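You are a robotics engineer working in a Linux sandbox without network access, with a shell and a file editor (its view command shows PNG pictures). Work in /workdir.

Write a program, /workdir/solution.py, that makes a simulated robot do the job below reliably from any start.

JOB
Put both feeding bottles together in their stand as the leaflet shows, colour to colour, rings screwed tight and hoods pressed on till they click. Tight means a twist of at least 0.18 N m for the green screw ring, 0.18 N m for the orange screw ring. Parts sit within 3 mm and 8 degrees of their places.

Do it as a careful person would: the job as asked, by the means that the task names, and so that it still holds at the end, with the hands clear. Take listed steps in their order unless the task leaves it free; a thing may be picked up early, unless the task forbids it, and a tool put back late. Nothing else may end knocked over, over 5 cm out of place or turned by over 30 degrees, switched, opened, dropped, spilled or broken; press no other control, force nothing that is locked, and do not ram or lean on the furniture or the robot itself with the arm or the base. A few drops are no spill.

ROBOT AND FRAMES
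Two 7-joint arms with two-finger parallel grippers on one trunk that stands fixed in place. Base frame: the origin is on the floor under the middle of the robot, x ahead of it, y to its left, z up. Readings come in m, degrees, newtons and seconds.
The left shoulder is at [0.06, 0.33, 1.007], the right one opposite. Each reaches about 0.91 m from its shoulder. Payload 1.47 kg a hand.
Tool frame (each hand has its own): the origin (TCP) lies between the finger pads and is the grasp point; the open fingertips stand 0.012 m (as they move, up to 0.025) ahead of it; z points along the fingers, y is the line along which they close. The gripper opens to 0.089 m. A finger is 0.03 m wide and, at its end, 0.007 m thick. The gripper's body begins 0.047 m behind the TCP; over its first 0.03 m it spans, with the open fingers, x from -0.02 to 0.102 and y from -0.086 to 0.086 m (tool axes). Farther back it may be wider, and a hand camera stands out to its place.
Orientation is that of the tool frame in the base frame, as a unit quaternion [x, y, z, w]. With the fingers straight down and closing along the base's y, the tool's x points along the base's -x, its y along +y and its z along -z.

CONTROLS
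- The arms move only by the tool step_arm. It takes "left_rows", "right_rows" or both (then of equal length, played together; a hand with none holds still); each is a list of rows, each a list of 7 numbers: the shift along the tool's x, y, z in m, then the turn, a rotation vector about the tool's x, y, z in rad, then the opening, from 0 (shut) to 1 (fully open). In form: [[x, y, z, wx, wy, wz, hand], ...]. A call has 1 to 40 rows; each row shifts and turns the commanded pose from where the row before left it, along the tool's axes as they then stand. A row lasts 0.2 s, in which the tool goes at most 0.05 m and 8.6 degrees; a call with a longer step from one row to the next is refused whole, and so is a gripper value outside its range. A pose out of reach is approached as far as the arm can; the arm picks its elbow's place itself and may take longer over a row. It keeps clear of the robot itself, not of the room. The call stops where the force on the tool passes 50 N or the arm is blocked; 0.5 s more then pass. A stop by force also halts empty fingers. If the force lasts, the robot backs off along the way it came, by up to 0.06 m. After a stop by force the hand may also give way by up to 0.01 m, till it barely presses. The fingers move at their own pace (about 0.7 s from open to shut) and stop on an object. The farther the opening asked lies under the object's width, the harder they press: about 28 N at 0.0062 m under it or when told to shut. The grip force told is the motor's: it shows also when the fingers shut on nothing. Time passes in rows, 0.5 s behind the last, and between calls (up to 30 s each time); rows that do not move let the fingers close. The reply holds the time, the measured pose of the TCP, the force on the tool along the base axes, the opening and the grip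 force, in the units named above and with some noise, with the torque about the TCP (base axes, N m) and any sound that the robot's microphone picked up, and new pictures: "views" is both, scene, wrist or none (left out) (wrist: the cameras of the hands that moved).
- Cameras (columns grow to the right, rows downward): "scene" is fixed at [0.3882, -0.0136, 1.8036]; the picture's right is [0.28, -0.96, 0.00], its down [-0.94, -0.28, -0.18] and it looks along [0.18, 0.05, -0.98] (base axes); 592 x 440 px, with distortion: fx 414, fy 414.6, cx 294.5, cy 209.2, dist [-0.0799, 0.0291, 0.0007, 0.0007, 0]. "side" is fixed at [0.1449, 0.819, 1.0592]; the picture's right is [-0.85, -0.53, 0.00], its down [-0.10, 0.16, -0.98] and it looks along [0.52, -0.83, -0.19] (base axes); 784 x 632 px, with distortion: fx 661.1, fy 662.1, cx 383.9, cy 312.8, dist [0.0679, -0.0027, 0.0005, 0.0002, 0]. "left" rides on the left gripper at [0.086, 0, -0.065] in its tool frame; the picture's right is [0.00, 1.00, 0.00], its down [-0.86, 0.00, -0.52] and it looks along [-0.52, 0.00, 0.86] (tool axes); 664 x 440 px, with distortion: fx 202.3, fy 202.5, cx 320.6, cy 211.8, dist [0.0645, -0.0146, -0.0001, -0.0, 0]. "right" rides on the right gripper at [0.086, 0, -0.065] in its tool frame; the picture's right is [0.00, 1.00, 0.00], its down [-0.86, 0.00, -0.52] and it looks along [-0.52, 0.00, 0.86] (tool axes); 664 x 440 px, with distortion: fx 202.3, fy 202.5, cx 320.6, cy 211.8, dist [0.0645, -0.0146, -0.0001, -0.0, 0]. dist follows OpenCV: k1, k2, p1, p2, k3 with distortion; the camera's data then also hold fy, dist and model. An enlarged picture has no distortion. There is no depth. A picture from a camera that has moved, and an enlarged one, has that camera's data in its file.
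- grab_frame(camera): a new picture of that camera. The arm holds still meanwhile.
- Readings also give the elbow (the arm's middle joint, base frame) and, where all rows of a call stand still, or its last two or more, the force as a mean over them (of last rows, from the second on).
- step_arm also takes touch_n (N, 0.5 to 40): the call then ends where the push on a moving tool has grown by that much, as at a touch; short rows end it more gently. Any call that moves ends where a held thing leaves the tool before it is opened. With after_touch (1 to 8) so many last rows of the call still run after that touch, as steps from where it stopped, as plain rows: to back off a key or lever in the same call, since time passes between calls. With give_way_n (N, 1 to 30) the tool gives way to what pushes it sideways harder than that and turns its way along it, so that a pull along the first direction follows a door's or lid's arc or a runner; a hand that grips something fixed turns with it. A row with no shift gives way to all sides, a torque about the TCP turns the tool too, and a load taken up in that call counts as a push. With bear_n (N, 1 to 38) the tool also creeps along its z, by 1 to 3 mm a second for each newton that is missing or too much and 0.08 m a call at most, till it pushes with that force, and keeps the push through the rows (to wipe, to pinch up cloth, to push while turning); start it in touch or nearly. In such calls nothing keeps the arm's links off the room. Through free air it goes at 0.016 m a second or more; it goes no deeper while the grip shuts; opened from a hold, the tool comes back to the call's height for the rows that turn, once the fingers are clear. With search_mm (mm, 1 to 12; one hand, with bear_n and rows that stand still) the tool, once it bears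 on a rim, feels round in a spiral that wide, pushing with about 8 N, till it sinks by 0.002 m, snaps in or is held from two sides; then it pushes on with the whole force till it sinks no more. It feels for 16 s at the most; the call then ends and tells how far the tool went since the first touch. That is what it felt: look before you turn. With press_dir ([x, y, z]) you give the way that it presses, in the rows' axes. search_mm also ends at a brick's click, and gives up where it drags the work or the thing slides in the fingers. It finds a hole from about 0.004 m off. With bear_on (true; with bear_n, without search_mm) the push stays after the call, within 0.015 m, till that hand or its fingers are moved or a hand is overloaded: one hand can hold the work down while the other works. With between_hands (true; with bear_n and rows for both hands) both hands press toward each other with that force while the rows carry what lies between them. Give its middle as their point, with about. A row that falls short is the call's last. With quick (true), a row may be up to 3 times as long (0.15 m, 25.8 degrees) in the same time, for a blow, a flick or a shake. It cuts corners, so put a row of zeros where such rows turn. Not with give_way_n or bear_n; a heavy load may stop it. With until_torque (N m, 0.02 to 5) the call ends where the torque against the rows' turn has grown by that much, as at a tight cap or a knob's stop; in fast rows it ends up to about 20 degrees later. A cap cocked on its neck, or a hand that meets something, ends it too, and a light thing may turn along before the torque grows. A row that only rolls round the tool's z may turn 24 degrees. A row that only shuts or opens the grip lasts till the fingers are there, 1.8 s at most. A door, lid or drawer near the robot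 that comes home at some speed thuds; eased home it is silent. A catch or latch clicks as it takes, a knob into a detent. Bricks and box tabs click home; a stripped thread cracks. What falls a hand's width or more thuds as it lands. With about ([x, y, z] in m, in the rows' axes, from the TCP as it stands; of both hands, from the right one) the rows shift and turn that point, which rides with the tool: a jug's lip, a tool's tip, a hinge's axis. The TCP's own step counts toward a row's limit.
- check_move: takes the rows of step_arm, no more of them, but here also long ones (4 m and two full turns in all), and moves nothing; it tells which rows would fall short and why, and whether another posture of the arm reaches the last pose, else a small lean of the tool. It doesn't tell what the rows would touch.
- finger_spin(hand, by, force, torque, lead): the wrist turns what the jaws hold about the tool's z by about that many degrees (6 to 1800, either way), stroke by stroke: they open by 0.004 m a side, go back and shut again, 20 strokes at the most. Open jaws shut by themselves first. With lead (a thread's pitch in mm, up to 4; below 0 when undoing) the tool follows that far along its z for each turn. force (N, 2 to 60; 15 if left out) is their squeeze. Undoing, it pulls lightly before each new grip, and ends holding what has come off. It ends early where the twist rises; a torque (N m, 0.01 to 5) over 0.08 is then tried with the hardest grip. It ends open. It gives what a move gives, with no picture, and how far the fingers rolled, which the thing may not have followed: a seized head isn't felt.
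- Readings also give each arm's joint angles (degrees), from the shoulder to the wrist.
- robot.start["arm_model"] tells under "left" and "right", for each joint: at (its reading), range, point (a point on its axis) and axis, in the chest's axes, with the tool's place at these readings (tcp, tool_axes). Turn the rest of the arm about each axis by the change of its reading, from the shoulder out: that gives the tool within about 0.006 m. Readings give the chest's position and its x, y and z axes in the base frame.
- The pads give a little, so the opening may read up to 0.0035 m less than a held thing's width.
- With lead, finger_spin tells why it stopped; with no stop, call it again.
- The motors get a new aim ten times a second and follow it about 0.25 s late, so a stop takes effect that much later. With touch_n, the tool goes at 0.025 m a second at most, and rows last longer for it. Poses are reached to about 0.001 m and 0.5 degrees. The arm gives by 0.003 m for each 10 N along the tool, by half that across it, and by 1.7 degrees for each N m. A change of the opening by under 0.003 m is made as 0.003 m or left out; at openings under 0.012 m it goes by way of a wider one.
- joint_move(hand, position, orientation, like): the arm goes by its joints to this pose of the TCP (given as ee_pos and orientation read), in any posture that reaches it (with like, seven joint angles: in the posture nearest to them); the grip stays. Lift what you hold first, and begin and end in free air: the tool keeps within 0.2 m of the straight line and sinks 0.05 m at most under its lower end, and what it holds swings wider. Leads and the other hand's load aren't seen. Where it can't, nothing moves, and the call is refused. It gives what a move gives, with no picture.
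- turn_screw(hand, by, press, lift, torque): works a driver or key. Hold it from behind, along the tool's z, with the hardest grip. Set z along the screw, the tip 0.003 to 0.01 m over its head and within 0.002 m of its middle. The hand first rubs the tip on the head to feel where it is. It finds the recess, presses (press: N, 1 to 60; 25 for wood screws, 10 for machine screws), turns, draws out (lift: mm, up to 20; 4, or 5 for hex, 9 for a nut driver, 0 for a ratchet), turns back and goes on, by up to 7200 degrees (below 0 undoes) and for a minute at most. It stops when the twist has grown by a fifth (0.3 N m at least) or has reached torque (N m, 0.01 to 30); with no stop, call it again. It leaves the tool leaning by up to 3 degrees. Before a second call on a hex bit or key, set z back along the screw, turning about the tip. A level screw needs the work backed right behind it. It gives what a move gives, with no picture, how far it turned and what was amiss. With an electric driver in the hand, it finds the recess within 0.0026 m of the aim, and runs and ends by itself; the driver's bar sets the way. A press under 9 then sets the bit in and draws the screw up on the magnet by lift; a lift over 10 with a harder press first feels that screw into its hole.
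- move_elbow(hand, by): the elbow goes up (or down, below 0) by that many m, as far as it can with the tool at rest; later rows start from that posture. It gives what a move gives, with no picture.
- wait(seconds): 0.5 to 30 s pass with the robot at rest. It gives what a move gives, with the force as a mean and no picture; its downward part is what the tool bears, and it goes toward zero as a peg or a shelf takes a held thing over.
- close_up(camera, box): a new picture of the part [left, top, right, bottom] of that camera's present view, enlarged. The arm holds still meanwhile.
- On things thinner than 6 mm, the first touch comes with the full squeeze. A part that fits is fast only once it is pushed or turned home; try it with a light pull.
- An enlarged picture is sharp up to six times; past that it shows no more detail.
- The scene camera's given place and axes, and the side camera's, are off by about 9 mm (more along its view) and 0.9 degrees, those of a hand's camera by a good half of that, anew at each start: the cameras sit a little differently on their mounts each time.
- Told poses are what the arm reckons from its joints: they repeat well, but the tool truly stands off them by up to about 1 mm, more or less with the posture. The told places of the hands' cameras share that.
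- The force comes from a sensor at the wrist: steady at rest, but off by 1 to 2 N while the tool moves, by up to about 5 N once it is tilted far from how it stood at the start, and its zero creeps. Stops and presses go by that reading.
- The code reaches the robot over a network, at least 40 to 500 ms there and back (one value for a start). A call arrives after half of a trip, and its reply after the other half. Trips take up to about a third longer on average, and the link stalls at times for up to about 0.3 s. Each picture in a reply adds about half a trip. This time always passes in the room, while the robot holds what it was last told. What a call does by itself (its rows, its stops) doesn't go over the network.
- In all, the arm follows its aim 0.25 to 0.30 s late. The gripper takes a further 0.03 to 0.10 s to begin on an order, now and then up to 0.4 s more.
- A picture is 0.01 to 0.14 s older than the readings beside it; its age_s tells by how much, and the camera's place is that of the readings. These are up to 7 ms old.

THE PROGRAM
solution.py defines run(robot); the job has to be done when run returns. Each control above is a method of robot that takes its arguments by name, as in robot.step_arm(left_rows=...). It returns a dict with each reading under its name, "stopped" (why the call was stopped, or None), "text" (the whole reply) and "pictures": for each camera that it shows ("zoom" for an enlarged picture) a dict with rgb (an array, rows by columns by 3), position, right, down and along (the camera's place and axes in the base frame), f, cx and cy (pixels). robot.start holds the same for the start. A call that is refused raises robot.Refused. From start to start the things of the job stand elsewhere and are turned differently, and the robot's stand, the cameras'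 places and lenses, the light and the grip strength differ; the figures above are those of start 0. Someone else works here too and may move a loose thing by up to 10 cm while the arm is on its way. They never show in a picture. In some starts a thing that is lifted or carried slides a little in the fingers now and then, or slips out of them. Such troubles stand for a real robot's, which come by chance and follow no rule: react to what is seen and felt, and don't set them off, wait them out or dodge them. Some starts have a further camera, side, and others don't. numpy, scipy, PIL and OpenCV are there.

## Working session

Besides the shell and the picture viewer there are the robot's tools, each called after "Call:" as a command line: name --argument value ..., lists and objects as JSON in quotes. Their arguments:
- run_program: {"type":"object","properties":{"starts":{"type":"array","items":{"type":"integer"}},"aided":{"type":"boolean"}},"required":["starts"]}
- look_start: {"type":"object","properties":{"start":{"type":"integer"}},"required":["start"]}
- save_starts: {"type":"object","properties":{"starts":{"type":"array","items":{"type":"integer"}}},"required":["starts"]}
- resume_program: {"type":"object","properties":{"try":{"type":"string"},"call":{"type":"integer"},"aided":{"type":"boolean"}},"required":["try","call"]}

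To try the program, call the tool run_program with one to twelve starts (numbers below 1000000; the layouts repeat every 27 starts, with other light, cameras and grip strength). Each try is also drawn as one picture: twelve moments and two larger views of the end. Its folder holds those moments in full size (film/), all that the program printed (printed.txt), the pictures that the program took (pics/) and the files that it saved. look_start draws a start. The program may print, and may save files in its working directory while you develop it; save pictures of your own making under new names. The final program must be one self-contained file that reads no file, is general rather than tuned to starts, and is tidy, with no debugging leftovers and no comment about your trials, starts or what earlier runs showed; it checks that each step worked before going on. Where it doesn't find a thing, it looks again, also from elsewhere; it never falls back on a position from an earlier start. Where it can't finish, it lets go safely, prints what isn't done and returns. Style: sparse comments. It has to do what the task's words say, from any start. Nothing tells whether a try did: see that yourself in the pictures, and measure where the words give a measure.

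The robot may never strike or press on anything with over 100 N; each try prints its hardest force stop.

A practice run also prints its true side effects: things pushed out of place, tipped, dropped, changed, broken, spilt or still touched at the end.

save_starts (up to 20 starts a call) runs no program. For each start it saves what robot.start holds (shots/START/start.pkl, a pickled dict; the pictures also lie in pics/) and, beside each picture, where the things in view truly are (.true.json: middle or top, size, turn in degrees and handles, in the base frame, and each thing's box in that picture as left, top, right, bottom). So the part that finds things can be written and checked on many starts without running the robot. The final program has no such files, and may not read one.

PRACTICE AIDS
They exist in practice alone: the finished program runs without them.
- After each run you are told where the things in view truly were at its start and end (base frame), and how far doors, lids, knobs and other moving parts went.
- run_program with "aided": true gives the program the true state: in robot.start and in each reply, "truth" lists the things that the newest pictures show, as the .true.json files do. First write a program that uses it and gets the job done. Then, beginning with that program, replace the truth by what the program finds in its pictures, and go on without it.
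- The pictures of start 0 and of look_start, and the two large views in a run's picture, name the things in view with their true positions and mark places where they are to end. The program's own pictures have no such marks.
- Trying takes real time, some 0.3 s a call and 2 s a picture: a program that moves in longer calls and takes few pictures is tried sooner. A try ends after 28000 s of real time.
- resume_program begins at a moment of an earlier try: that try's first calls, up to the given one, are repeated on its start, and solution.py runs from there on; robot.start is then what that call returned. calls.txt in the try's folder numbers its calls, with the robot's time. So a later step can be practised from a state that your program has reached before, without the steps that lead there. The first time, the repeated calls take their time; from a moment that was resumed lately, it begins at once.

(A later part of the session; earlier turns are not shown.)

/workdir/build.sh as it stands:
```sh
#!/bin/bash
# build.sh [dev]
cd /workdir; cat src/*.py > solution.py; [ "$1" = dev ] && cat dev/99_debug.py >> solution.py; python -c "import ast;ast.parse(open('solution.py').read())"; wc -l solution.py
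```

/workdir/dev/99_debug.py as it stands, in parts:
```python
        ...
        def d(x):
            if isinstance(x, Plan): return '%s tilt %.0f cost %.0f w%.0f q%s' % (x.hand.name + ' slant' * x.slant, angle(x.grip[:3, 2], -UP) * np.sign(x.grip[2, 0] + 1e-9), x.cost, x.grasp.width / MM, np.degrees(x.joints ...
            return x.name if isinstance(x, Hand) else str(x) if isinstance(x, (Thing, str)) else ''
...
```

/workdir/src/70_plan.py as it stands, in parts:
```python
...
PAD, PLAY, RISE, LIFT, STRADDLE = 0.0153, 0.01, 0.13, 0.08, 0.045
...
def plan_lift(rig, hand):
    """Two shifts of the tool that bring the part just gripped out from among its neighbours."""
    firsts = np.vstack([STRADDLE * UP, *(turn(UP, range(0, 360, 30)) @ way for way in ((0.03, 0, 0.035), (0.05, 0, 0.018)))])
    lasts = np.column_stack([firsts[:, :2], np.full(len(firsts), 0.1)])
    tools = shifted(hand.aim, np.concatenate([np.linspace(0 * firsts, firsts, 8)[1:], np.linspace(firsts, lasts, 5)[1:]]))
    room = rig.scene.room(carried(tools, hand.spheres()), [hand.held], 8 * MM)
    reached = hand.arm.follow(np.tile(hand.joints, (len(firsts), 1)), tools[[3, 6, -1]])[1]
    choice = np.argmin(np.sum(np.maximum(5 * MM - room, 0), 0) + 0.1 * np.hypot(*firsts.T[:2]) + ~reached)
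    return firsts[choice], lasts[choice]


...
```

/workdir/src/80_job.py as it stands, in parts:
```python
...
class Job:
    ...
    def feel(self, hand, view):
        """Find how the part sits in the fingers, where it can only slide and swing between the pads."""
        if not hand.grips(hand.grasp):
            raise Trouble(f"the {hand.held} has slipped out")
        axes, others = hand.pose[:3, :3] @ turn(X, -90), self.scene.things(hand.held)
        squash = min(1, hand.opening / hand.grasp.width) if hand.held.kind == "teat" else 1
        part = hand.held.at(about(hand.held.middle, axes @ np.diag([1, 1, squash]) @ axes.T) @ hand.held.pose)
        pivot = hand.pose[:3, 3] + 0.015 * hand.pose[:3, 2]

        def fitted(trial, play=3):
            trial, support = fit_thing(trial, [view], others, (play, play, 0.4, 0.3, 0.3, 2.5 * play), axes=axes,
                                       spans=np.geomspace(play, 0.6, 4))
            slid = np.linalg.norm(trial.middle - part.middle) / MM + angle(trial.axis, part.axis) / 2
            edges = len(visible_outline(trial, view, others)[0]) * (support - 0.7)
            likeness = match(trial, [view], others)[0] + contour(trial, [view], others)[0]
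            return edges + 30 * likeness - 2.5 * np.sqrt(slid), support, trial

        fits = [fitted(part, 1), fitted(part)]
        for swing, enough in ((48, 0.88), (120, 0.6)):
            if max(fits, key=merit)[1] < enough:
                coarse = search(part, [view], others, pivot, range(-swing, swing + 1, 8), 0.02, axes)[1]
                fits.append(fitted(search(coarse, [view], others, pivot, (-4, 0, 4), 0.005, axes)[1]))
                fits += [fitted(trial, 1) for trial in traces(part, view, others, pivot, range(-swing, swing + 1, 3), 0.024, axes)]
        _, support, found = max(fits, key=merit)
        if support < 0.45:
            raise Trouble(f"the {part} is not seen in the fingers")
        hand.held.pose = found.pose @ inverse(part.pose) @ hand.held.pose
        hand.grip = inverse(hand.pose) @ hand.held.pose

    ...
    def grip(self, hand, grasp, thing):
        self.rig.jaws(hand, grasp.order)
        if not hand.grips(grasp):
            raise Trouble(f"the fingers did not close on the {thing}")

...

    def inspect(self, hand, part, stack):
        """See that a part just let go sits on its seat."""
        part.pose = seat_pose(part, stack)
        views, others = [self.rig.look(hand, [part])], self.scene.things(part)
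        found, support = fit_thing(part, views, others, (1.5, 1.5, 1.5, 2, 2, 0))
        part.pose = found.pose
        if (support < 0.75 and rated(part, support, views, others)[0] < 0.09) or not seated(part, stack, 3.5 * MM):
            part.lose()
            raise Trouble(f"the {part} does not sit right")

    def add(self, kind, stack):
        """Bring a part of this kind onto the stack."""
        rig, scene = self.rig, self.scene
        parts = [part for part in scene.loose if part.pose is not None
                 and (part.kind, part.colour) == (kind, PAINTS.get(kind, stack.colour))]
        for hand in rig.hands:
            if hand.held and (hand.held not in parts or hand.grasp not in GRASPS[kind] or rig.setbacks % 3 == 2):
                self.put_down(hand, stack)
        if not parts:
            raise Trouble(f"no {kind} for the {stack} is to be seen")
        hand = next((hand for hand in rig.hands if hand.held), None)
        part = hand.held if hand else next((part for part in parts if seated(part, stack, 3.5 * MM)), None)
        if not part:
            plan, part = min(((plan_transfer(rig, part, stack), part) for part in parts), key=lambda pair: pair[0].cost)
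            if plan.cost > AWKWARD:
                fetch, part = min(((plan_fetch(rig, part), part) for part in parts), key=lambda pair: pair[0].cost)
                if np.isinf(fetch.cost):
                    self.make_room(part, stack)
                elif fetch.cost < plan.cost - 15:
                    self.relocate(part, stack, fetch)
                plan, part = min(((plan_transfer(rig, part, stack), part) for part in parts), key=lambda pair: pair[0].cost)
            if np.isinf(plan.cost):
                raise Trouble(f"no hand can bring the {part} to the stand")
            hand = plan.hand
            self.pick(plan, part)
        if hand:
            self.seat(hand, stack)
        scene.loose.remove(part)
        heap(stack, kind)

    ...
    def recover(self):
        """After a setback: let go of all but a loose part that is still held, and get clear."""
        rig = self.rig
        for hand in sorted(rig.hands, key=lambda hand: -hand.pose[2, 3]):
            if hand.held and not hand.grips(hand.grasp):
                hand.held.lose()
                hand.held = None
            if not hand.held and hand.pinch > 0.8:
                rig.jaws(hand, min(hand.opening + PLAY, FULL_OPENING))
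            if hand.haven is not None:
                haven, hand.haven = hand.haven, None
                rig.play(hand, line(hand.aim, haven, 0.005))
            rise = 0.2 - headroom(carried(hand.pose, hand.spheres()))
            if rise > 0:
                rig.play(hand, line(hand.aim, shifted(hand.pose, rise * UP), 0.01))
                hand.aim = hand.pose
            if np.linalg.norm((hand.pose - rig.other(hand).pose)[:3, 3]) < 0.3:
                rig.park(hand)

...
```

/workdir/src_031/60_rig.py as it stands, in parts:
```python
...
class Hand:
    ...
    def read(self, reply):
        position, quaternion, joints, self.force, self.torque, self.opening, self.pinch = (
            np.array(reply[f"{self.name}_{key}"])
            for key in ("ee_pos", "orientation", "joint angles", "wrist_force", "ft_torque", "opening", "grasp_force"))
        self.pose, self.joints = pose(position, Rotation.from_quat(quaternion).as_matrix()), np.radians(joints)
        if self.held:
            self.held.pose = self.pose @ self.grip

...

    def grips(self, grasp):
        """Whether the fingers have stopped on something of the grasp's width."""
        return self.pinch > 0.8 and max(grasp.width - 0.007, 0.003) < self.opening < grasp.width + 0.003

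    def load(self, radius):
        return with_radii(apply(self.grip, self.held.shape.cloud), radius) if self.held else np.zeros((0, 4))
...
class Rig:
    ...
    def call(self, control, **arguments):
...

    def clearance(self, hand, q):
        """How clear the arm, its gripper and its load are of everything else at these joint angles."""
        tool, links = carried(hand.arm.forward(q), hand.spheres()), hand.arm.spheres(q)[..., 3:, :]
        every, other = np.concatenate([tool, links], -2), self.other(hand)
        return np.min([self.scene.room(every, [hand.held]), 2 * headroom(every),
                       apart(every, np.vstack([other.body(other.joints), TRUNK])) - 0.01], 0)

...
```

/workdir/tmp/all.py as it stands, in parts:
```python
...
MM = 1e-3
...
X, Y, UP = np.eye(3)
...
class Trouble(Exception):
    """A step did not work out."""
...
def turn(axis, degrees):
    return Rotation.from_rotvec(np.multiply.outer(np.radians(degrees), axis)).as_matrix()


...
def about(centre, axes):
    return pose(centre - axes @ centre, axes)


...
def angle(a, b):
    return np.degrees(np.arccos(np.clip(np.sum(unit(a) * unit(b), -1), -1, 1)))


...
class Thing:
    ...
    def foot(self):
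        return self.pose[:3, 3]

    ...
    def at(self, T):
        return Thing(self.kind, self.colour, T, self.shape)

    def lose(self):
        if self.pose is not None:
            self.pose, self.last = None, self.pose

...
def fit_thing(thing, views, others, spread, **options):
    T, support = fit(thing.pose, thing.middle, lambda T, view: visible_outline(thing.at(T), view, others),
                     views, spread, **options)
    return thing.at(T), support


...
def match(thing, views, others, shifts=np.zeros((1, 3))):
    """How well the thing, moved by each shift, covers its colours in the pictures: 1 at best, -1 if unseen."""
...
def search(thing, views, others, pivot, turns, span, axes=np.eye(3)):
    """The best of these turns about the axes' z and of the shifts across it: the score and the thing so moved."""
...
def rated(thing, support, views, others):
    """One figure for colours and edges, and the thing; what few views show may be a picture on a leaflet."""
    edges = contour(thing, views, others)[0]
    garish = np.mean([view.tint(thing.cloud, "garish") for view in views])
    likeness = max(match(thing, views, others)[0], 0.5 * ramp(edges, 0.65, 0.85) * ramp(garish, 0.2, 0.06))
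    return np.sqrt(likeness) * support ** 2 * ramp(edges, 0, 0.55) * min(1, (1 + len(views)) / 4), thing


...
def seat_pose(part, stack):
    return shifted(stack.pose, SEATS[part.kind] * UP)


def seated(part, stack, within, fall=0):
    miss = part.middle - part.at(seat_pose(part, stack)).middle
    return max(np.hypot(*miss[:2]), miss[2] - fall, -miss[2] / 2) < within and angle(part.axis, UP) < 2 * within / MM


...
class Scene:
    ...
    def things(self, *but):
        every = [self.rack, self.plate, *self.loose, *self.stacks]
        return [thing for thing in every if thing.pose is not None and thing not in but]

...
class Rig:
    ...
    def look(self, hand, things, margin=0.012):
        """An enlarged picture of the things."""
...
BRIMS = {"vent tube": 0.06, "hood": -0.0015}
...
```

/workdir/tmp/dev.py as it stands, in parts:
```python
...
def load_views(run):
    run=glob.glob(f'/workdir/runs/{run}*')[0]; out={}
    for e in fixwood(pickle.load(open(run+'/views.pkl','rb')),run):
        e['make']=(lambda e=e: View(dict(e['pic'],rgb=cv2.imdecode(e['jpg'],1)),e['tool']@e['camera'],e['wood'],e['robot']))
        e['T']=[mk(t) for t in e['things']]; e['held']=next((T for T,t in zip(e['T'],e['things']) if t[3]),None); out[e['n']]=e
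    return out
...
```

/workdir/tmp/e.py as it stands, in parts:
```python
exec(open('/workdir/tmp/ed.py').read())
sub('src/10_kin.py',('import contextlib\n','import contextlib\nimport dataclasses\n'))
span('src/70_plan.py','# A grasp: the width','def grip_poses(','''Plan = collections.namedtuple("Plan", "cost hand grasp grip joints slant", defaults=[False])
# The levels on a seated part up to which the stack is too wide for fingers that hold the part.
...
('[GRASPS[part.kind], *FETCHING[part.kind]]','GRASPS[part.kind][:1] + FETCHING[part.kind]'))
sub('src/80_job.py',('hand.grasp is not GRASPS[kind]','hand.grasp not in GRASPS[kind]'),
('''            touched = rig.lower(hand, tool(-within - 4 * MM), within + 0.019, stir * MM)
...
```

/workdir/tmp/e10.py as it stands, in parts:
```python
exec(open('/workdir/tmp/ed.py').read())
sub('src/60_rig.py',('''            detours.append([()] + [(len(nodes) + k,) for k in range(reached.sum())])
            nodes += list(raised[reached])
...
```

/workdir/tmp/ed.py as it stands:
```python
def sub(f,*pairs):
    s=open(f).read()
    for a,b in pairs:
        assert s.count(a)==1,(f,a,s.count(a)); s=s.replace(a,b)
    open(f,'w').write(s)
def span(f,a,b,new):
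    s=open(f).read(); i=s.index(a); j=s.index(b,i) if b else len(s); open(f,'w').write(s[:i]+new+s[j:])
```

View /workdir/tmp/a.png

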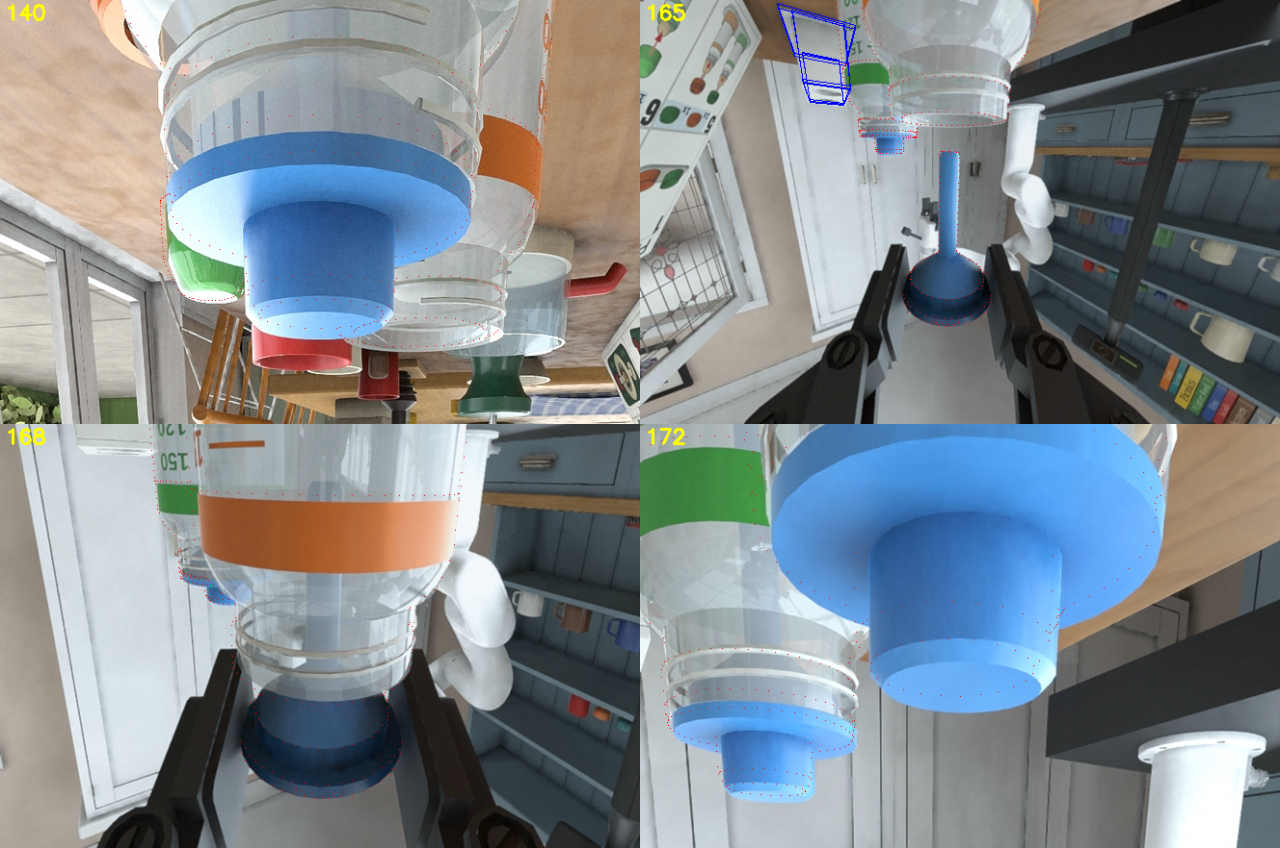

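```bash
cd /workdir && cp -r src src_032 && python - <<'E'
exec(open('tmp/ed.py').read())
sub('src/60_rig.py',('''    def grips(self, grasp):
        """Whether the fingers have stopped on something of the grasp's width."""
        return self.pinch > 0.8 and max(grasp.width - 0.007, 0.003) < self.opening < grasp.width + 0.003

''',''),
('''    def clearance(self, hand, q):''','''    def grips(self, hand, grasp):
        """Whether the fingers have stopped on something of the grasp's width; one reading is too little for a no."""
        for again in range(3):
            if again:
                self.call("wait", seconds=0.5)
            if hand.pinch > 0.8 and max(grasp.width - 0.007, 0.003) < hand.opening < grasp.width + 0.003:
                return True
        return False

    def clearance(self, hand, q):'''))
sub('src/80_job.py',('if not hand.grips(hand.grasp):\n            raise','if not self.rig.grips(hand, hand.grasp):\n            raise'),
('if not hand.grips(grasp):','if not self.rig.grips(hand, grasp):'),
('if hand.held and not hand.grips(hand.grasp):','if hand.held and not rig.grips(hand, hand.grasp):'))
sub('src/70_plan.py',('''    """Two shifts of the tool that bring the part just gripped out from among its neighbours."""
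''','''    """Two shifts of the tool that bring the part just gripped out from among its neighbours, or straight off a stack."""
    if any(np.linalg.norm((stack.foot - hand.held.middle)[:2]) < 0.03 for stack in rig.scene.stacks):
        return STRADDLE * UP, 0.1 * UP
'''))
E
cat tmp/ed.py; grep -n "\.grips(" src/*.py; ./build.sh; cat > tmp/t66.py <<'E'
# inspect views: fit variants
exec(open('/workdir/tmp/dev.py').read())
import re
for run in sys.argv[1:]:
    E=load_views(run); L=open(f'/workdir/runs/{run}/printed.txt').read().split('\n')
    for l in L:
        m=re.match(r'\s*(\d+)\s+> inspect (\w+) (.*) (\w+) stack',l)
        if m and 'vent' in m[3]:
            e=E[min(k for k in E if k>int(m[1]))]; v=e['make']()
            st=[t for t in e['T'] if t.kind=='stack' and t.colour==m[4]][0]
            p=min([t for t in e['T'] if str(t)==m[3]],key=lambda t:np.linalg.norm(t.foot[:2]-st.foot[:2])); o=[t for t in e['T'] if t is not p]; out=[]
            for spread,spans in (((1.5,1.5,1.5,2,2,0),(3,2,1,.6)),((2,2,2,2,2,0),(5,3.5,2,1,.6,.6)),((2,2,2,3,3,0),(6,4,3,2,1,.6))):
                f,s=fit_thing(p,[v],o,spread,spans=spans); d=(f.middle-p.middle)/MM
                out.append('s%.2f r%.2f xy%.1f z%4.1f t%4.1f'%(s,rated(f,s,[v],o)[0],np.hypot(*d[:2]),d[2],angle(f.axis,UP)))
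            print(run[-3:],e['n'],' | '.join(out))
E
python tmp/t66.py $(ls -d runs/032_* | xargs -n1 basename) 2>&1 | grep -v Warn
```

```text
def sub(f,*pairs):
    s=open(f).read()
    for a,b in pairs:
        assert s.count(a)==1,(f,a,s.count(a)); s=s.replace(a,b)
    open(f,'w').write(s)
def span(f,a,b,new):
    s=open(f).read(); i=s.index(a); j=s.index(b,i) if b else len(s); open(f,'w').write(s[:i]+new+s[j:])
src/80_job.py:62:        if not self.rig.grips(hand, hand.grasp):
src/80_job.py:113:        if not self.rig.grips(hand, grasp):
src/80_job.py:354:            if hand.held and not rig.grips(hand, hand.grasp):
1938 solution.py
152 140 s0.91 r0.38 xy0.7 z 1.6 t 0.2 | s0.92 r0.39 xy0.8 z 1.7 t 0.2 | s0.91 r0.38 xy0.8 z 1.7 t 0.2
152 172 s0.56 r0.09 xy1.2 z 1.8 t 2.8 | s0.58 r0.13 xy1.2 z 1.7 t 1.3 | s0.57 r0.13 xy1.8 z 1.5 t 0.8
153 141 s0.76 r0.04 xy1.1 z-0.7 t 3.2 | s0.79 r0.07 xy1.9 z-0.5 t 4.7 | s0.63 r0.05 xy1.8 z 4.5 t 4.8
153 267 s0.89 r0.37 xy5.2 z-0.2 t 1.1 | s0.93 r0.43 xy6.0 z-0.4 t 0.7 | s0.93 r0.43 xy6.0 z-0.3 t 0.8
153 337 s0.97 r0.48 xy0.3 z 0.0 t 0.4 | s0.98 r0.49 xy0.4 z-0.0 t 0.4 | s0.97 r0.48 xy0.4 z 0.0 t 0.4
154 143 s0.95 r0.44 xy0.7 z 1.3 t 0.4 | s0.96 r0.45 xy0.8 z 1.4 t 0.5 | s0.95 r0.44 xy0.9 z 1.4 t 0.5
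154 192 s0.94 r0.42 xy1.5 z 2.0 t 0.4 | s0.94 r0.42 xy1.6 z 2.0 t 0.4 | s0.96 r0.44 xy1.6 z 2.0 t 0.4
155 146 s0.94 r0.40 xy1.5 z 1.6 t 0.5 | s0.95 r0.40 xy1.6 z 1.6 t 0.4 | s0.94 r0.40 xy1.6 z 1.6 t 0.4
155 174 s0.96 r0.45 xy1.0 z 1.9 t 0.1 | s0.96 r0.45 xy1.1 z 1.9 t 0.1 | s0.95 r0.45 xy1.1 z 1.9 t 0.1
156 151 s0.84 r0.30 xy1.2 z 1.4 t 0.3 | s0.83 r0.29 xy1.3 z 1.4 t 0.2 | s0.84 r0.30 xy1.2 z 1.4 t 0.2
156 213 s0.95 r0.41 xy1.3 z 1.7 t 0.1 | s0.95 r0.41 xy1.4 z 1.7 t 0.2 | s0.95 r0.41 xy1.4 z 1.7 t 0.2
158 140 s0.90 r0.34 xy1.0 z 1.6 t 0.7 | s0.91 r0.35 xy1.1 z 1.6 t 0.6 | s0.91 r0.35 xy1.1 z 1.6 t 0.6
158 168 s0.92 r0.39 xy0.4 z 1.6 t 0.3 | s0.92 r0.39 xy0.4 z 1.6 t 0.3 | s0.92 r0.39 xy0.4 z 1.6 t 0.3
159 145 s0.96 r0.46 xy0.5 z 0.8 t 1.1 | s0.95 r0.45 xy0.5 z 0.8 t 1.2 | s0.95 r0.45 xy0.5 z 0.8 t 1.2
159 177 s0.96 r0.46 xy0.7 z 0.8 t 0.4 | s0.96 r0.46 xy0.6 z 0.9 t 0.4 | s0.96 r0.46 xy0.6 z 0.9 t 0.4
```

```bash
cd /workdir && cat > tmp/t66.py <<'E'
# inspect views: upright against askew starts
exec(open('/workdir/tmp/dev.py').read())
import re
for run in sys.argv[2:]:
    E=load_views(run); L=open(f'/workdir/runs/{run}/printed.txt').read().split('\n')
    for l in L:
        m=re.match(r'\s*(\d+)\s+> inspect (\w+) (.*) (\w+) stack',l)
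        if m and re.search(sys.argv[1],m[3]):
            e=E[min(k for k in E if k>int(m[1]))]; v=e['make']()
            st=[t for t in e['T'] if t.kind=='stack' and t.colour==m[4]][0]
            p=min([t for t in e['T'] if str(t)==m[3]],key=lambda t:np.linalg.norm(t.foot[:2]-st.foot[:2])); o=[t for t in e['T'] if t is not p]; out=[]
            t0=time.time(); R=[]
            rim=p.foot+UP*BRIMS.get(p.kind,0)
            starts=[p]+[p.at(about(rim+.02*d,turn(np.cross(UP,d),13))@p.pose) for d in turn(UP,range(0,360,45))[:,0]]
            for q in starts:
                f,s=fit_thing(q,[v],o,(1.5,1.5,1.5,3,3,0),spans=(4,3,2,1,.6)); R.append((rated(f,s,[v],o)[0],s,f))
            for r,s,f in (R[0],max(R[1:],key=merit)):
                d=(f.middle-p.middle)/MM
                out.append('s%.2f r%.2f xy%.1f z%4.1f t%4.1f'%(s,r,np.hypot(*d[:2]),d[2],angle(f.axis,UP)))
            print(run[-3:],e['n'],p.kind[:4],' | '.join(out),'%.1fs'%(time.time()-t0))
E
python tmp/t66.py vent $(ls -d runs/032_* | xargs -n1 basename) 2>&1 | grep -v Warn;  python tmp/t66.py 'teat|ring|hood|bottle' 032_start152 032_start154 2>&1 | grep -v Warn
```

```text
152 140 vent s0.91 r0.38 xy0.7 z 1.6 t 0.2 | s0.93 r0.39 xy1.0 z 1.4 t 1.1 0.6s
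152 172 vent s0.69 r0.15 xy1.4 z 1.5 t 3.7 | s0.91 r0.41 xy2.1 z 1.4 t 0.5 0.6s
153 141 vent s0.81 r0.06 xy1.0 z-0.3 t 5.4 | s0.92 r0.35 xy8.6 z 6.8 t16.8 0.6s
153 267 vent s0.92 r0.39 xy5.3 z-0.2 t 1.2 | s0.94 r0.44 xy6.4 z-0.4 t 0.5 0.4s
153 337 vent s0.98 r0.49 xy0.4 z 0.0 t 0.4 | s0.75 r0.25 xy1.6 z 1.0 t 3.2 0.7s
154 143 vent s0.96 r0.45 xy0.7 z 1.3 t 0.4 | s0.96 r0.46 xy0.2 z 1.1 t 0.6 0.5s
154 192 vent s0.95 r0.43 xy1.5 z 1.9 t 0.4 | s0.97 r0.45 xy1.2 z 1.9 t 0.1 0.5s
155 146 vent s0.94 r0.40 xy1.5 z 1.6 t 0.5 | s0.97 r0.41 xy2.2 z 1.7 t 0.9 0.5s
155 174 vent s0.95 r0.45 xy1.0 z 1.9 t 0.1 | s0.96 r0.46 xy0.9 z 1.9 t 0.2 0.6s
156 151 vent s0.84 r0.30 xy1.1 z 1.4 t 0.3 | s0.81 r0.26 xy2.0 z 1.5 t 1.2 0.6s
156 213 vent s0.95 r0.41 xy1.3 z 1.7 t 0.1 | s0.95 r0.41 xy1.3 z 1.8 t 0.4 0.6s
158 140 vent s0.89 r0.33 xy1.0 z 1.6 t 0.7 | s0.91 r0.36 xy2.4 z 1.7 t 1.0 0.4s
158 168 vent s0.92 r0.39 xy0.4 z 1.6 t 0.3 | s0.92 r0.39 xy0.8 z 1.5 t 0.4 0.7s
159 145 vent s0.96 r0.46 xy0.5 z 0.8 t 1.2 | s0.95 r0.45 xy0.5 z 0.8 t 1.0 0.5s
159 177 vent s0.96 r0.46 xy0.7 z 0.8 t 0.4 | s0.82 r0.33 xy2.9 z 0.8 t 7.0 0.7s
152 85 bott s0.86 r0.34 xy0.6 z 0.8 t 1.6 | s0.50 r0.03 xy9.8 z 3.2 t14.7 0.7s
152 111 bott s0.96 r0.40 xy0.4 z 0.3 t 0.2 | s0.50 r0.03 xy10.8 z 2.5 t14.8 0.7s
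152 198 teat s1.00 r0.47 xy1.1 z 2.5 t 0.9 | s1.00 r0.47 xy1.0 z 2.4 t 0.6 0.6s
152 230 teat s0.95 r0.44 xy0.4 z 2.4 t 1.1 | s0.98 r0.46 xy0.5 z 2.8 t 1.1 0.8s
152 258 scre s0.97 r0.45 xy0.6 z 0.8 t 1.8 | s0.92 r0.40 xy0.3 z 1.5 t 3.5 1.1s
152 288 scre s0.93 r0.40 xy0.3 z 1.5 t 2.3 | s0.93 r0.40 xy0.5 z 2.4 t 3.8 1.3s
152 497 hood s0.67 r0.21 xy1.2 z-0.9 t 5.1 | s0.72 r0.24 xy2.4 z-3.6 t 8.3 0.9s
152 543 hood s0.87 r0.36 xy0.4 z-0.6 t 3.5 | s0.89 r0.37 xy1.0 z 0.5 t 4.4 1.1s
154 85 bott s0.95 r0.41 xy0.6 z-0.2 t 0.1 | s0.66 r0.10 xy11.5 z 3.3 t16.5 0.7s
154 111 bott s0.80 r0.21 xy0.6 z 1.5 t 0.4 | s0.53 r0.04 xy12.3 z 2.3 t17.7 0.7s
154 225 teat s0.99 r0.47 xy0.8 z 1.7 t 0.5 | s0.99 r0.47 xy0.8 z 1.9 t 0.4 0.5s
154 255 teat s0.96 r0.44 xy0.5 z 1.9 t 0.4 | s0.96 r0.43 xy0.7 z 2.0 t 1.8 0.8s
154 283 scre s0.97 r0.45 xy0.6 z-0.6 t 1.8 | s0.96 r0.44 xy0.4 z-0.2 t 2.3 1.0s
154 310 scre s0.96 r0.43 xy0.2 z-0.1 t 2.5 | s0.97 r0.44 xy0.2 z 1.0 t 3.6 1.3s
154 574 hood s0.78 r0.29 xy0.4 z-2.9 t 2.1 | s0.76 r0.27 xy1.0 z-1.3 t 6.9 0.8s
154 620 hood s0.83 r0.31 xy0.3 z-1.2 t 1.8 | s0.82 r0.30 xy0.2 z-0.3 t 4.2 1.1s
```

```bash
cd /workdir && python - <<'E'
exec(open('tmp/ed.py').read())
span('src/80_job.py','    def inspect(self, hand, part, stack):','    def add(self','''    def inspect(self, hand, part, stack):
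        """See that a part just let go sits on its seat, and is not cocked over the rim."""
        part.pose = seat_pose(part, stack)
        views, others, fits = [self.rig.look(hand, [part])], self.scene.things(part), []
        rim = part.foot + BRIMS.get(part.kind, 0) * UP
        for tilt, side in [(0, X)] + [(13, side) for side in turn(UP, range(0, 360, 45))[:, 0]]:
            trial = part.at(about(rim + 0.02 * side, turn(np.cross(UP, side), tilt)) @ part.pose)
            trial, support = fit_thing(trial, views, others, (1.5, 1.5, 1.5, 2, 2, 0))
            rating = rated(trial, support, views, others)[0]
            fits.append((rating - tilt / 160, support > 0.75 or rating > 0.09, trial.pose))
        _, seen, part.pose = max(fits, key=merit)
        if not (seen and seated(part, stack, 3.5 * MM)):
            part.lose()
            raise Trouble(f"the {part} does not sit right")

''')
E
./build.sh; cat > tmp/t66.py <<'E'
# replay Job.inspect on saved views
exec(open('/workdir/tmp/dev.py').read())
import re,types
for run in sys.argv[1:]:
    E=load_views(run); L=open(f'/workdir/runs/{run}/printed.txt').read().split('\n'); out=[]
    for i,l in enumerate(L):
        m=re.match(r'\s*(\d+)\s+> inspect (\w+) (.*) (\w+) stack',l)
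        if m:
            e=E[min(k for k in E if k>int(m[1]))]; v=e['make']()
            st=[t for t in e['T'] if t.kind=='stack' and t.colour==m[4]][0]
            p=min([t for t in e['T'] if str(t)==m[3]],key=lambda t:np.linalg.norm(t.foot[:2]-st.foot[:2])); o=[t for t in e['T'] if t is not p]
            me=types.SimpleNamespace(rig=types.SimpleNamespace(look=lambda *a:v),scene=types.SimpleNamespace(things=lambda *a:o))
            was=any('does not sit right' in x for x in L[i:i+4])
            try: Job.inspect(me,None,p,st); now=False
            except Trouble: now=True; p.pose=p.last
            d=(p.middle-p.at(seat_pose(p,st)).middle)/MM
            if now or was: out.append('%d %s was%d now%d xy%.1f z%.1f t%.1f'%(e['n'],p.kind[:4],was,now,np.hypot(*d[:2]),d[2],angle(p.axis,UP)))
    print(run[-3:],out,flush=True)
E
(python tmp/t66.py $(ls -d runs/032_* runs/031_start1{34,36,42,43} | xargs -n1 basename) > tmp/o1.txt 2>&1 &); python tmp/t66.py $(ls -d runs/030_* runs/031_start1{46,47,51} | xargs -n1 basename) 2>&1 | grep -v Warn; sleep 5; cat tmp/o1.txt
```

```text
1943 solution.py
132 []
133 []
134 []
135 []
136 []
137 []
138 []
139 []
140 []
141 []
146 []
147 []
151 []
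134 []
136 []
142 []
143 []
152 []
153 ['141 vent was1 now1 xy8.4 z6.8 t16.8', '267 vent was1 now1 xy5.2 z-0.2 t1.1']
154 []
155 []
156 []
157 []
158 []
159 []
```

```bash
cd /workdir; ./build.sh dev
```

```text
2027 solution.py
```

Call:
run_program --starts '[160,161,162,163,164,165,166,167]'

```text
start 160: the program ran to its end; ended at 1095 s after 623 calls; force stops 0; side effects: none; picture: runs/033_start160/film.png
truly, at the start (base frame, m): bottle stand middle [0.56, -0.042, 0.757], turned -76.0 degrees; green feeding bottle middle [0.615, -0.368, 0.799], turned 8.0 degrees; vent tube middle [0.49, 0.112, 0.754], turned 145.0 degrees; teat middle [0.379, -0.159, 0.761], turned 23.0 degrees; orange feeding bottle middle [0.524, -0.316, 0.799], turned 165.0 degrees; vent tube middle [0.633, 0.267, 0.754], turned 29.0 degrees; teat middle [0.599, -0.215, 0.761], turned -21.0 degrees; green screw ring middle [0.446, 0.03, 0.75], turned -106.0 degrees; green hood middle [0.384, -0.324, 0.765], turned 10.0 degrees; orange screw ring middle [0.374, -0.067, 0.75], turned -111.0 degrees; orange hood middle [0.365, 0.192, 0.765], turned 141.0 degrees; cone sieve middle [0.415, -0.52, 0.774], turned -90.0 degrees; drip rack middle [0.568, 0.157, 0.774], turned -94.0 degrees; press bowl middle [0.579, -0.5, 0.773], turned -12.0 degrees; pulp cup middle [0.415, -0.63, 0.769], turned -90.0 degrees
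truly, at the end (base frame, m): bottle stand middle [0.561, -0.041, 0.757], turned -76.0 degrees; green feeding bottle middle [0.55, 0.003, 0.809], turned 24.0 degrees; vent tube middle [0.572, -0.085, 0.845], turned -119.0 degrees; teat middle [0.572, -0.085, 0.892], turned 27.0 degrees; orange feeding bottle middle [0.573, -0.085, 0.809], turned -150.0 degrees; vent tube middle [0.549, 0.002, 0.845], turned 139.0 degrees; teat middle [0.55, 0.003, 0.892], turned -36.0 degrees; green screw ring middle [0.55, 0.003, 0.866], turned 67.0 degrees; green hood middle [0.55, 0.003, 0.895], turned 40.0 degrees; orange screw ring middle [0.573, -0.085, 0.866], turned 64.0 degrees; orange hood middle [0.573, -0.085, 0.895], turned 111.0 degrees; cone sieve middle [0.415, -0.52, 0.774], turned -90.0 degrees; pulp cup middle [0.415, -0.63, 0.769], turned -90.0 degrees; press bowl middle [0.579, -0.5, 0.773], turned -12.0 degrees
                                                                                                                                                                                                                                                                                                                                                                                                                                                                                                                                                                                                                                                                                                                                                                                                                                                                                                                                                                                                                                                                                                                                                                                                                                                                                                                                                                                                                                                                                                                         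                                                                                                                                                                                                                                                                                                                                                                                                                                                                                                                                                                                                                                                                                                                                                                                                                                                                                                                                                           
END calls 623 real 2074 cpu 167 ['187:stopped in row 9 (right hand): the held thing left the tool; the comma']

start 161: the program ran to its end; ended at 909 s after 583 calls; force stops 0; side effects: none; picture: runs/033_start161/film.png
truly, at the start (base frame, m): bottle stand middle [0.524, 0.109, 0.757], turned -87.0 degrees; green feeding bottle middle [0.429, -0.24, 0.799], turned -4.0 degrees; vent tube middle [0.672, -0.02, 0.754], turned 3.0 degrees; teat middle [0.413, 0.136, 0.761], turned 42.0 degrees; orange feeding bottle middle [0.674, -0.184, 0.799], turned -70.0 degrees; vent tube middle [0.577, -0.171, 0.754], turned 23.0 degrees; teat middle [0.495, -0.149, 0.761], turned -82.0 degrees; green screw ring middle [0.393, -0.146, 0.75], turned -61.0 degrees; green hood middle [0.491, -0.321, 0.765], turned 13.0 degrees; orange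 screw ring middle [0.634, -0.337, 0.75], turned 135.0 degrees; orange hood middle [0.589, -0.039, 0.765], turned -170.0 degrees; cone sieve middle [0.465, -0.52, 0.774], turned -90.0 degrees; drip rack middle [0.65, 0.18, 0.774], turned -90.0 degrees
truly, at the end (base frame, m): bottle stand middle [0.524, 0.111, 0.757], turned -88.0 degrees; green feeding bottle middle [0.523, 0.157, 0.809], turned 26.0 degrees; vent tube middle [0.524, 0.157, 0.845], turned 24.0 degrees; teat middle [0.526, 0.065, 0.892], turned 35.0 degrees; orange feeding bottle middle [0.526, 0.065, 0.809], turned -40.0 degrees; vent tube middle [0.526, 0.065, 0.845], turned -128.0 degrees; teat middle [0.524, 0.157, 0.892], turned -52.0 degrees; green screw ring middle [0.523, 0.157, 0.866], turned 167.0 degrees; green hood middle [0.523, 0.157, 0.895], turned 58.0 degrees; orange screw ring middle [0.526, 0.065, 0.866], turned 4.0 degrees; orange hood middle [0.526, 0.065, 0.895], turned -169.0 degrees; cone sieve middle [0.465, -0.52, 0.774], turned -90.0 degrees; pulp cup middle [0.465, -0.63, 0.769], turned -90.0 degrees; press bowl middle [0.629, -0.5, 0.773], turned -12.0 degrees
                                                                                                                                                                                                                                                                                                                                                                                                                                                                                                                                                                                                                                                                                                                                                                                                                                                                                                                                                                                                                                                                                                                                                                                                                                                                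                                                                                                                                                                                                                                                                                                                                                                                                                                                                                                                                                                                                                                                                                                                                                                                                                                                                                                                                                                                                                                                                                                                                                                                                                                                                                              
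END calls 583 real 1818 cpu 138 None

start 162: the program ran to its end; ended at 1127 s after 667 calls; force stops 0; side effects: none; picture: runs/033_start162/film.png
truly, at the start (base frame, m): bottle stand middle [0.697, 0.043, 0.757], turned -90.0 degrees; green feeding bottle middle [0.725, -0.13, 0.799], turned -113.0 degrees; vent tube middle [0.818, 0.337, 0.754], turned -113.0 degrees; teat middle [0.573, 0.071, 0.761], turned 170.0 degrees; orange feeding bottle middle [0.692, -0.252, 0.799], turned -37.0 degrees; vent tube middle [0.56, 0.277, 0.754], turned -111.0 degrees; teat middle [0.551, -0.14, 0.761], turned -24.0 degrees; green screw ring middle [0.593, 0.142, 0.75], turned 9.0 degrees; green hood middle [0.536, -0.239, 0.765], turned -180.0 degrees; orange screw ring middle [0.589, -0.037, 0.75], turned 135.0 degrees; orange hood middle [0.641, 0.241, 0.765], turned -7.0 degrees; cone sieve middle [0.565, -0.42, 0.774], turned -90.0 degrees; drip rack middle [0.736, 0.269, 0.774], turned -86.0 degrees
truly, at the end (base frame, m): bottle stand middle [0.697, 0.043, 0.757], turned -89.0 degrees; green feeding bottle middle [0.697, 0.089, 0.809], turned -96.0 degrees; vent tube middle [0.698, -0.004, 0.845], turned 142.0 degrees; teat middle [0.697, -0.003, 0.892], turned 174.0 degrees; orange feeding bottle middle [0.698, -0.003, 0.809], turned -6.0 degrees; vent tube middle [0.697, 0.089, 0.845], turned -3.0 degrees; teat middle [0.698, 0.089, 0.892], turned 9.0 degrees; green screw ring middle [0.697, 0.089, 0.866], turned 179.0 degrees; green hood middle [0.697, 0.089, 0.895], turned -150.0 degrees; orange screw ring middle [0.698, -0.003, 0.866], turned -32.0 degrees; orange hood middle [0.698, -0.003, 0.895], turned 38.0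 degrees; cone sieve middle [0.565, -0.42, 0.774], turned -90.0 degrees; pulp cup middle [0.565, -0.53, 0.769], turned -90.0 degrees; berry press crank middle [0.574, -0.652, 0.762], turned -84.0 degrees
                                                                                                                                                                                                                                                                                                                                                                                                                                                                                                                                                                                                                                                                                                                                                                                                                                                                                                                                                                                                                                                                                                                                                                                                                                                                                                                                                                                                                                                                                                                                                                                                                                                                                                                                                                                                                                                                                                                                                                                                                                                                                                                                                                                                                                                                                    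                                                                                                                                                                                                                                   
END calls 667 real 1987 cpu 171 ['576:the orange hood is not where it was']

start 163: the program ran to its end; ended at 925 s after 584 calls; force stops 0; side effects: none; picture: runs/033_start163/film.png
truly, at the start (base frame, m): bottle stand middle [0.658, 0.137, 0.757], turned -94.0 degrees; green feeding bottle middle [0.675, -0.03, 0.799], turned 12.0 degrees; vent tube middle [0.763, 0.422, 0.753], turned 25.0 degrees; teat middle [0.539, 0.188, 0.761], turned 129.0 degrees; orange feeding bottle middle [0.687, -0.119, 0.799], turned -119.0 degrees; vent tube middle [0.664, 0.428, 0.754], turned -50.0 degrees; teat middle [0.468, 0.243, 0.761], turned -157.0 degrees; green screw ring middle [0.518, 0.103, 0.75], turned 109.0 degrees; green hood middle [0.561, -0.097, 0.765], turned -115.0 degrees; orange screw ring middle [0.499, 0.009, 0.75], turned 110.0 degrees; orange hood middle [0.506, 0.363, 0.765], turned -41.0 degrees; cone sieve middle [0.515, -0.37, 0.774], turned -90.0 degrees; press bowl middle [0.679, -0.35, 0.773], turned -12.0 degrees
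truly, at the end (base frame, m): bottle stand middle [0.658, 0.137, 0.757], turned -94.0 degrees; green feeding bottle middle [0.662, 0.183, 0.809], turned 29.0 degrees; vent tube middle [0.656, 0.09, 0.845], turned 145.0 degrees; teat middle [0.656, 0.09, 0.892], turned 162.0 degrees; orange feeding bottle middle [0.655, 0.091, 0.809], turned -103.0 degrees; vent tube middle [0.662, 0.182, 0.845], turned 22.0 degrees; teat middle [0.662, 0.182, 0.892], turned -159.0 degrees; green screw ring middle [0.662, 0.183, 0.866], turned -52.0 degrees; green hood middle [0.662, 0.183, 0.895], turned -84.0 degrees; orange screw ring middle [0.655, 0.091, 0.866], turned -77.0 degrees; orange hood middle [0.655, 0.091, 0.895], turned -56.0 degrees; cone sieve middle [0.515, -0.37, 0.774], turned -90.0 degrees; pulp cup middle [0.515, -0.48, 0.769], turned -90.0 degrees; berry press crank middle [0.524, -0.602, 0.762], turned -84.0 degrees; juice cup middle [0.515, -0.72, 0.769], turned -90.0 degrees
                                                                                                                                                                                                                                                                                                                                                                                                                                                                                                                                                                                                                                                                                                                                                                                                                                                                                                                                                                                                                                                                                                                                                                                                                                                                                                                                                                                                                                                   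                                                                                                                                                                                                                                                                                                                                                                                                                                                                                                                                                                                                                                                                                                                                                                                                                                                                                                                                                                                                                                                                                                           
END calls 584 real 1867 cpu 143 None

start 164: the program ran to its end; ended at 1181 s after 614 calls; force stops 0; side effects: none; picture: runs/033_start164/film.png
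truly, at the start (base frame, m): bottle stand middle [0.603, -0.068, 0.757], turned -90.0 degrees; green feeding bottle middle [0.496, -0.007, 0.799], turned 25.0 degrees; vent tube middle [0.561, 0.206, 0.754], turned 89.0 degrees; teat middle [0.705, -0.024, 0.761], turned -110.0 degrees; orange feeding bottle middle [0.42, -0.291, 0.799], turned 35.0 degrees; vent tube middle [0.673, 0.217, 0.755], turned -157.0 degrees; teat middle [0.567, 0.104, 0.761], turned 77.0 degrees; green screw ring middle [0.488, 0.131, 0.75], turned 12.0 degrees; green hood middle [0.596, -0.387, 0.765], turned 103.0 degrees; orange screw ring middle [0.611, -0.302, 0.75], turned -37.0 degrees; orange hood middle [0.404, 0.035, 0.765], turned 130.0 degrees; drip rack middle [0.671, 0.139, 0.774], turned -67.0 degrees; cone sieve middle [0.465, -0.52, 0.774], turned -90.0 degrees
truly, at the end (base frame, m): bottle stand middle [0.603, -0.067, 0.757], turned -90.0 degrees; green feeding bottle middle [0.603, -0.02, 0.809], turned 26.0 degrees; vent tube middle [0.603, -0.112, 0.845], turned 91.0 degrees; teat middle [0.603, -0.112, 0.892], turned 159.0 degrees; orange feeding bottle middle [0.603, -0.112, 0.809], turned 64.0 degrees; vent tube middle [0.603, -0.02, 0.845], turned -7.0 degrees; teat middle [0.603, -0.02, 0.892], turned 77.0 degrees; green screw ring middle [0.603, -0.02, 0.866], turned -176.0 degrees; green hood middle [0.603, -0.02, 0.895], turned 163.0 degrees; orange screw ring middle [0.603, -0.112, 0.866], turned -63.0 degrees; orange hood middle [0.603, -0.112, 0.895], turned 99.0 degrees; cone sieve middle [0.465, -0.52, 0.774], turned -90.0 degrees; pulp cup middle [0.465, -0.63, 0.769], turned -90.0 degrees; press bowl middle [0.629, -0.5, 0.773], turned -12.0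 degrees
                                                                                                                                                                                                                                                                                                                                                                                                                                                                                                                                                                                                                                                                                                                                                                                                                                                                                                                                                                                                                                                                                                                                                                                                                                                                                                                                                                                                                                                                                                                                                                                                                                                                                                                                                                                                                                                                                                                                                                                                                                                                                                                                                                                                                                                                                                                                                                                                                                                                                       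                          
END calls 614 real 2241 cpu 245 ['273:the orange screw ring is not where it was']

start 165: the program ran to its end; ended at 1068 s after 622 calls; force stops 0; side effects: none; picture: runs/033_start165/film.png
truly, at the start (base frame, m): bottle stand middle [0.648, 0.056, 0.757], turned -2.0 degrees; green feeding bottle middle [0.527, -0.1, 0.799], turned -82.0 degrees; vent tube middle [0.521, 0.206, 0.754], turned 125.0 degrees; teat middle [0.788, 0.059, 0.761], turned 59.0 degrees; orange feeding bottle middle [0.74, -0.095, 0.799], turned -128.0 degrees; vent tube middle [0.854, 0.308, 0.754], turned -55.0 degrees; teat middle [0.531, -0.262, 0.761], turned -89.0 degrees; green screw ring middle [0.507, 0.034, 0.75], turned -18.0 degrees; green hood middle [0.532, -0.185, 0.765], turned 163.0 degrees; orange screw ring middle [0.613, -0.092, 0.75], turned -75.0 degrees; orange hood middle [0.628, 0.206, 0.765], turned -46.0 degrees; cone sieve middle [0.565, -0.47, 0.774], turned -90.0 degrees; drip rack middle [0.751, 0.254, 0.774], turned -104.0 degrees
truly, at the end (base frame, m): bottle stand middle [0.649, 0.056, 0.757], turned -1.0 degrees; green feeding bottle middle [0.603, 0.057, 0.809], turned -68.0 degrees; vent tube middle [0.604, 0.057, 0.845], turned -172.0 degrees; teat middle [0.604, 0.057, 0.892], turned 46.0 degrees; orange feeding bottle middle [0.695, 0.055, 0.809], turned -113.0 degrees; vent tube middle [0.696, 0.055, 0.845], turned 27.0 degrees; teat middle [0.696, 0.055, 0.892], turned -77.0 degrees; green screw ring middle [0.603, 0.057, 0.866], turned 169.0 degrees; green hood middle [0.603, 0.057, 0.895], turned 178.0 degrees; orange screw ring middle [0.695, 0.055, 0.866], turned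 104.0 degrees; orange hood middle [0.695, 0.055, 0.895], turned -61.0 degrees; cone sieve middle [0.565, -0.47, 0.774], turned -90.0 degrees; pulp cup middle [0.565, -0.58, 0.769], turned -90.0 degrees
                                                                                                                                                                                                                                                                                                                                                                                                                                                                                                                                                                                                                                                                                                                                                                                                                                                                                                                                                                                                                                                                                                                                                                                                                                                                                                                                                                                                                                                                                                                                                                                                                                                                                                                                                                                                                                                                                                                                                                                                                                                                                                                                                                                                                                                                                     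                                                                                                                                                                                                                                                                         
END calls 622 real 1964 cpu 148 None

start 166: the program ran to its end; ended at 1127 s after 675 calls; force stops 0; side effects: none; picture: runs/033_start166/film.png
truly, at the start (base frame, m): bottle stand middle [0.652, 0.137, 0.757], turned 65.0 degrees; green feeding bottle middle [0.7, -0.014, 0.799], turned 18.0 degrees; vent tube middle [0.676, 0.331, 0.753], turned -29.0 degrees; teat middle [0.531, 0.165, 0.761], turned -155.0 degrees; orange feeding bottle middle [0.592, -0.14, 0.799], turned -79.0 degrees; vent tube middle [0.712, 0.422, 0.754], turned -41.0 degrees; teat middle [0.604, -0.023, 0.761], turned 146.0 degrees; green screw ring middle [0.48, 0.31, 0.75], turned -93.0 degrees; green hood middle [0.43, -0.102, 0.765], turned 74.0 degrees; orange screw ring middle [0.536, -0.227, 0.75], turned -76.0 degrees; orange hood middle [0.398, 0.146, 0.765], turned -23.0 degrees; cone sieve middle [0.465, -0.37, 0.774], turned -90.0 degrees; press bowl middle [0.629, -0.35, 0.773], turned -12.0 degrees; drip rack middle [0.621, 0.348, 0.774], turned -107.0 degrees; pulp cup middle [0.465, -0.48, 0.769], turned -90.0 degrees
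truly, at the end (base frame, m): bottle stand middle [0.653, 0.136, 0.757], turned 64.0 degrees; green feeding bottle middle [0.634, 0.094, 0.809], turned 18.0 degrees; vent tube middle [0.674, 0.177, 0.845], turned 89.0 degrees; teat middle [0.674, 0.177, 0.892], turned 163.0 degrees; orange feeding bottle middle [0.674, 0.178, 0.809], turned 75.0 degrees; vent tube middle [0.634, 0.094, 0.845], turned 158.0 degrees; teat middle [0.634, 0.094, 0.892], turned 163.0 degrees; green screw ring middle [0.634, 0.094, 0.866], turned 78.0 degrees; green hood middle [0.634, 0.094, 0.895], turned 103.0 degrees; orange screw ring middle [0.674, 0.178, 0.866], turned 145.0 degrees; orange hood middle [0.674, 0.178, 0.895], turned -9.0 degrees; cone sieve middle [0.465, -0.37, 0.774], turned -90.0 degrees; pulp cup middle [0.465, -0.48, 0.769], turned -90.0 degrees; berry press crank middle [0.474, -0.602, 0.762], turned -84.0 degrees; drip rack middle [0.621, 0.348, 0.774], turned -107.0 degrees; press bowl middle [0.629, -0.35, 0.773], turned -12.0 degrees
                                                                                                                                                                                                                                                                                                                                                                                                                                                                                                                                                                                                                                                                                                                                                                                                                                                                                                                                                                                                                                                                                                                                                                                                                                                                                                                                                                                       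                                                                                                                                                                                                                                                                                                                                                                                                                                                                                                                                                                                                                                                                                                                                                                                                                                                                                                                                                                                                                                                                                
END calls 675 real 2230 cpu 162 ['120:the orange bottle did not go down onto its seat', '196:the blue vent tube has moved']

start 167: the program ran to its end; ended at 1167 s after 691 calls; force stops 0; side effects: none; picture: runs/033_start167/film.png
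truly, at the start (base frame, m): bottle stand middle [0.66, 0.045, 0.757], turned -90.0 degrees; green feeding bottle middle [0.713, -0.128, 0.799], turned 62.0 degrees; vent tube middle [0.742, 0.388, 0.754], turned 95.0 degrees; teat middle [0.455, 0.145, 0.761], turned 53.0 degrees; orange feeding bottle middle [0.619, -0.249, 0.799], turned 92.0 degrees; vent tube middle [0.712, 0.187, 0.754], turned 176.0 degrees; teat middle [0.595, 0.313, 0.761], turned 96.0 degrees; green screw ring middle [0.556, 0.131, 0.75], turned 161.0 degrees; green hood middle [0.537, 0.018, 0.765], turned 24.0 degrees; orange screw ring middle [0.6, -0.145, 0.75], turned -79.0 degrees; orange hood middle [0.466, 0.269, 0.765], turned -138.0 degrees; cone sieve middle [0.515, -0.42, 0.774], turned -90.0 degrees; drip rack middle [0.713, 0.307, 0.774], turned -99.0 degrees
truly, at the end (base frame, m): bottle stand middle [0.661, 0.045, 0.757], turned -91.0 degrees; green feeding bottle middle [0.662, 0.091, 0.809], turned 77.0 degrees; vent tube middle [0.661, 0.0, 0.845], turned 104.0 degrees; teat middle [0.662, 0.091, 0.892], turned 71.0 degrees; orange feeding bottle middle [0.661, 0.0, 0.809], turned 107.0 degrees; vent tube middle [0.662, 0.091, 0.845], turned -42.0 degrees; teat middle [0.661, 0.001, 0.892], turned 61.0 degrees; green screw ring middle [0.662, 0.091, 0.866], turned -57.0 degrees; green hood middle [0.662, 0.091, 0.895], turned 54.0 degrees; orange screw ring middle [0.661, 0.0, 0.866], turned 120.0 degrees; orange hood middle [0.661, 0.0, 0.895], turned 71.0 degrees; cone sieve middle [0.515, -0.42, 0.774], turned -90.0 degrees; pulp cup middle [0.515, -0.53, 0.769], turned -90.0 degrees; berry press crank middle [0.524, -0.652, 0.762], turned -84.0 degrees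; press bowl middle [0.679, -0.4, 0.773], turned -12.0 degrees
                                                                                                                                                                                                                                                                                                                                                                                                                                                                                                                                                                                                                                                                                                                                                                                                                                                                                                                                                                                                                                                                                                                                                                                                                                                                                                                                                                                                                                                                                                                                                                                                                                                                                                                                                                                                                                                                                                                                                                                                                                                                                                                                                                                                                                                                                                                                                                           
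END calls 691 real 2122 cpu 195 ['250:the fingers did not close on the green screw ring', '256:the green screw ring is not where it was', '599:stopped in row 4 (right hand): the held thing left the tool; the comma']
```

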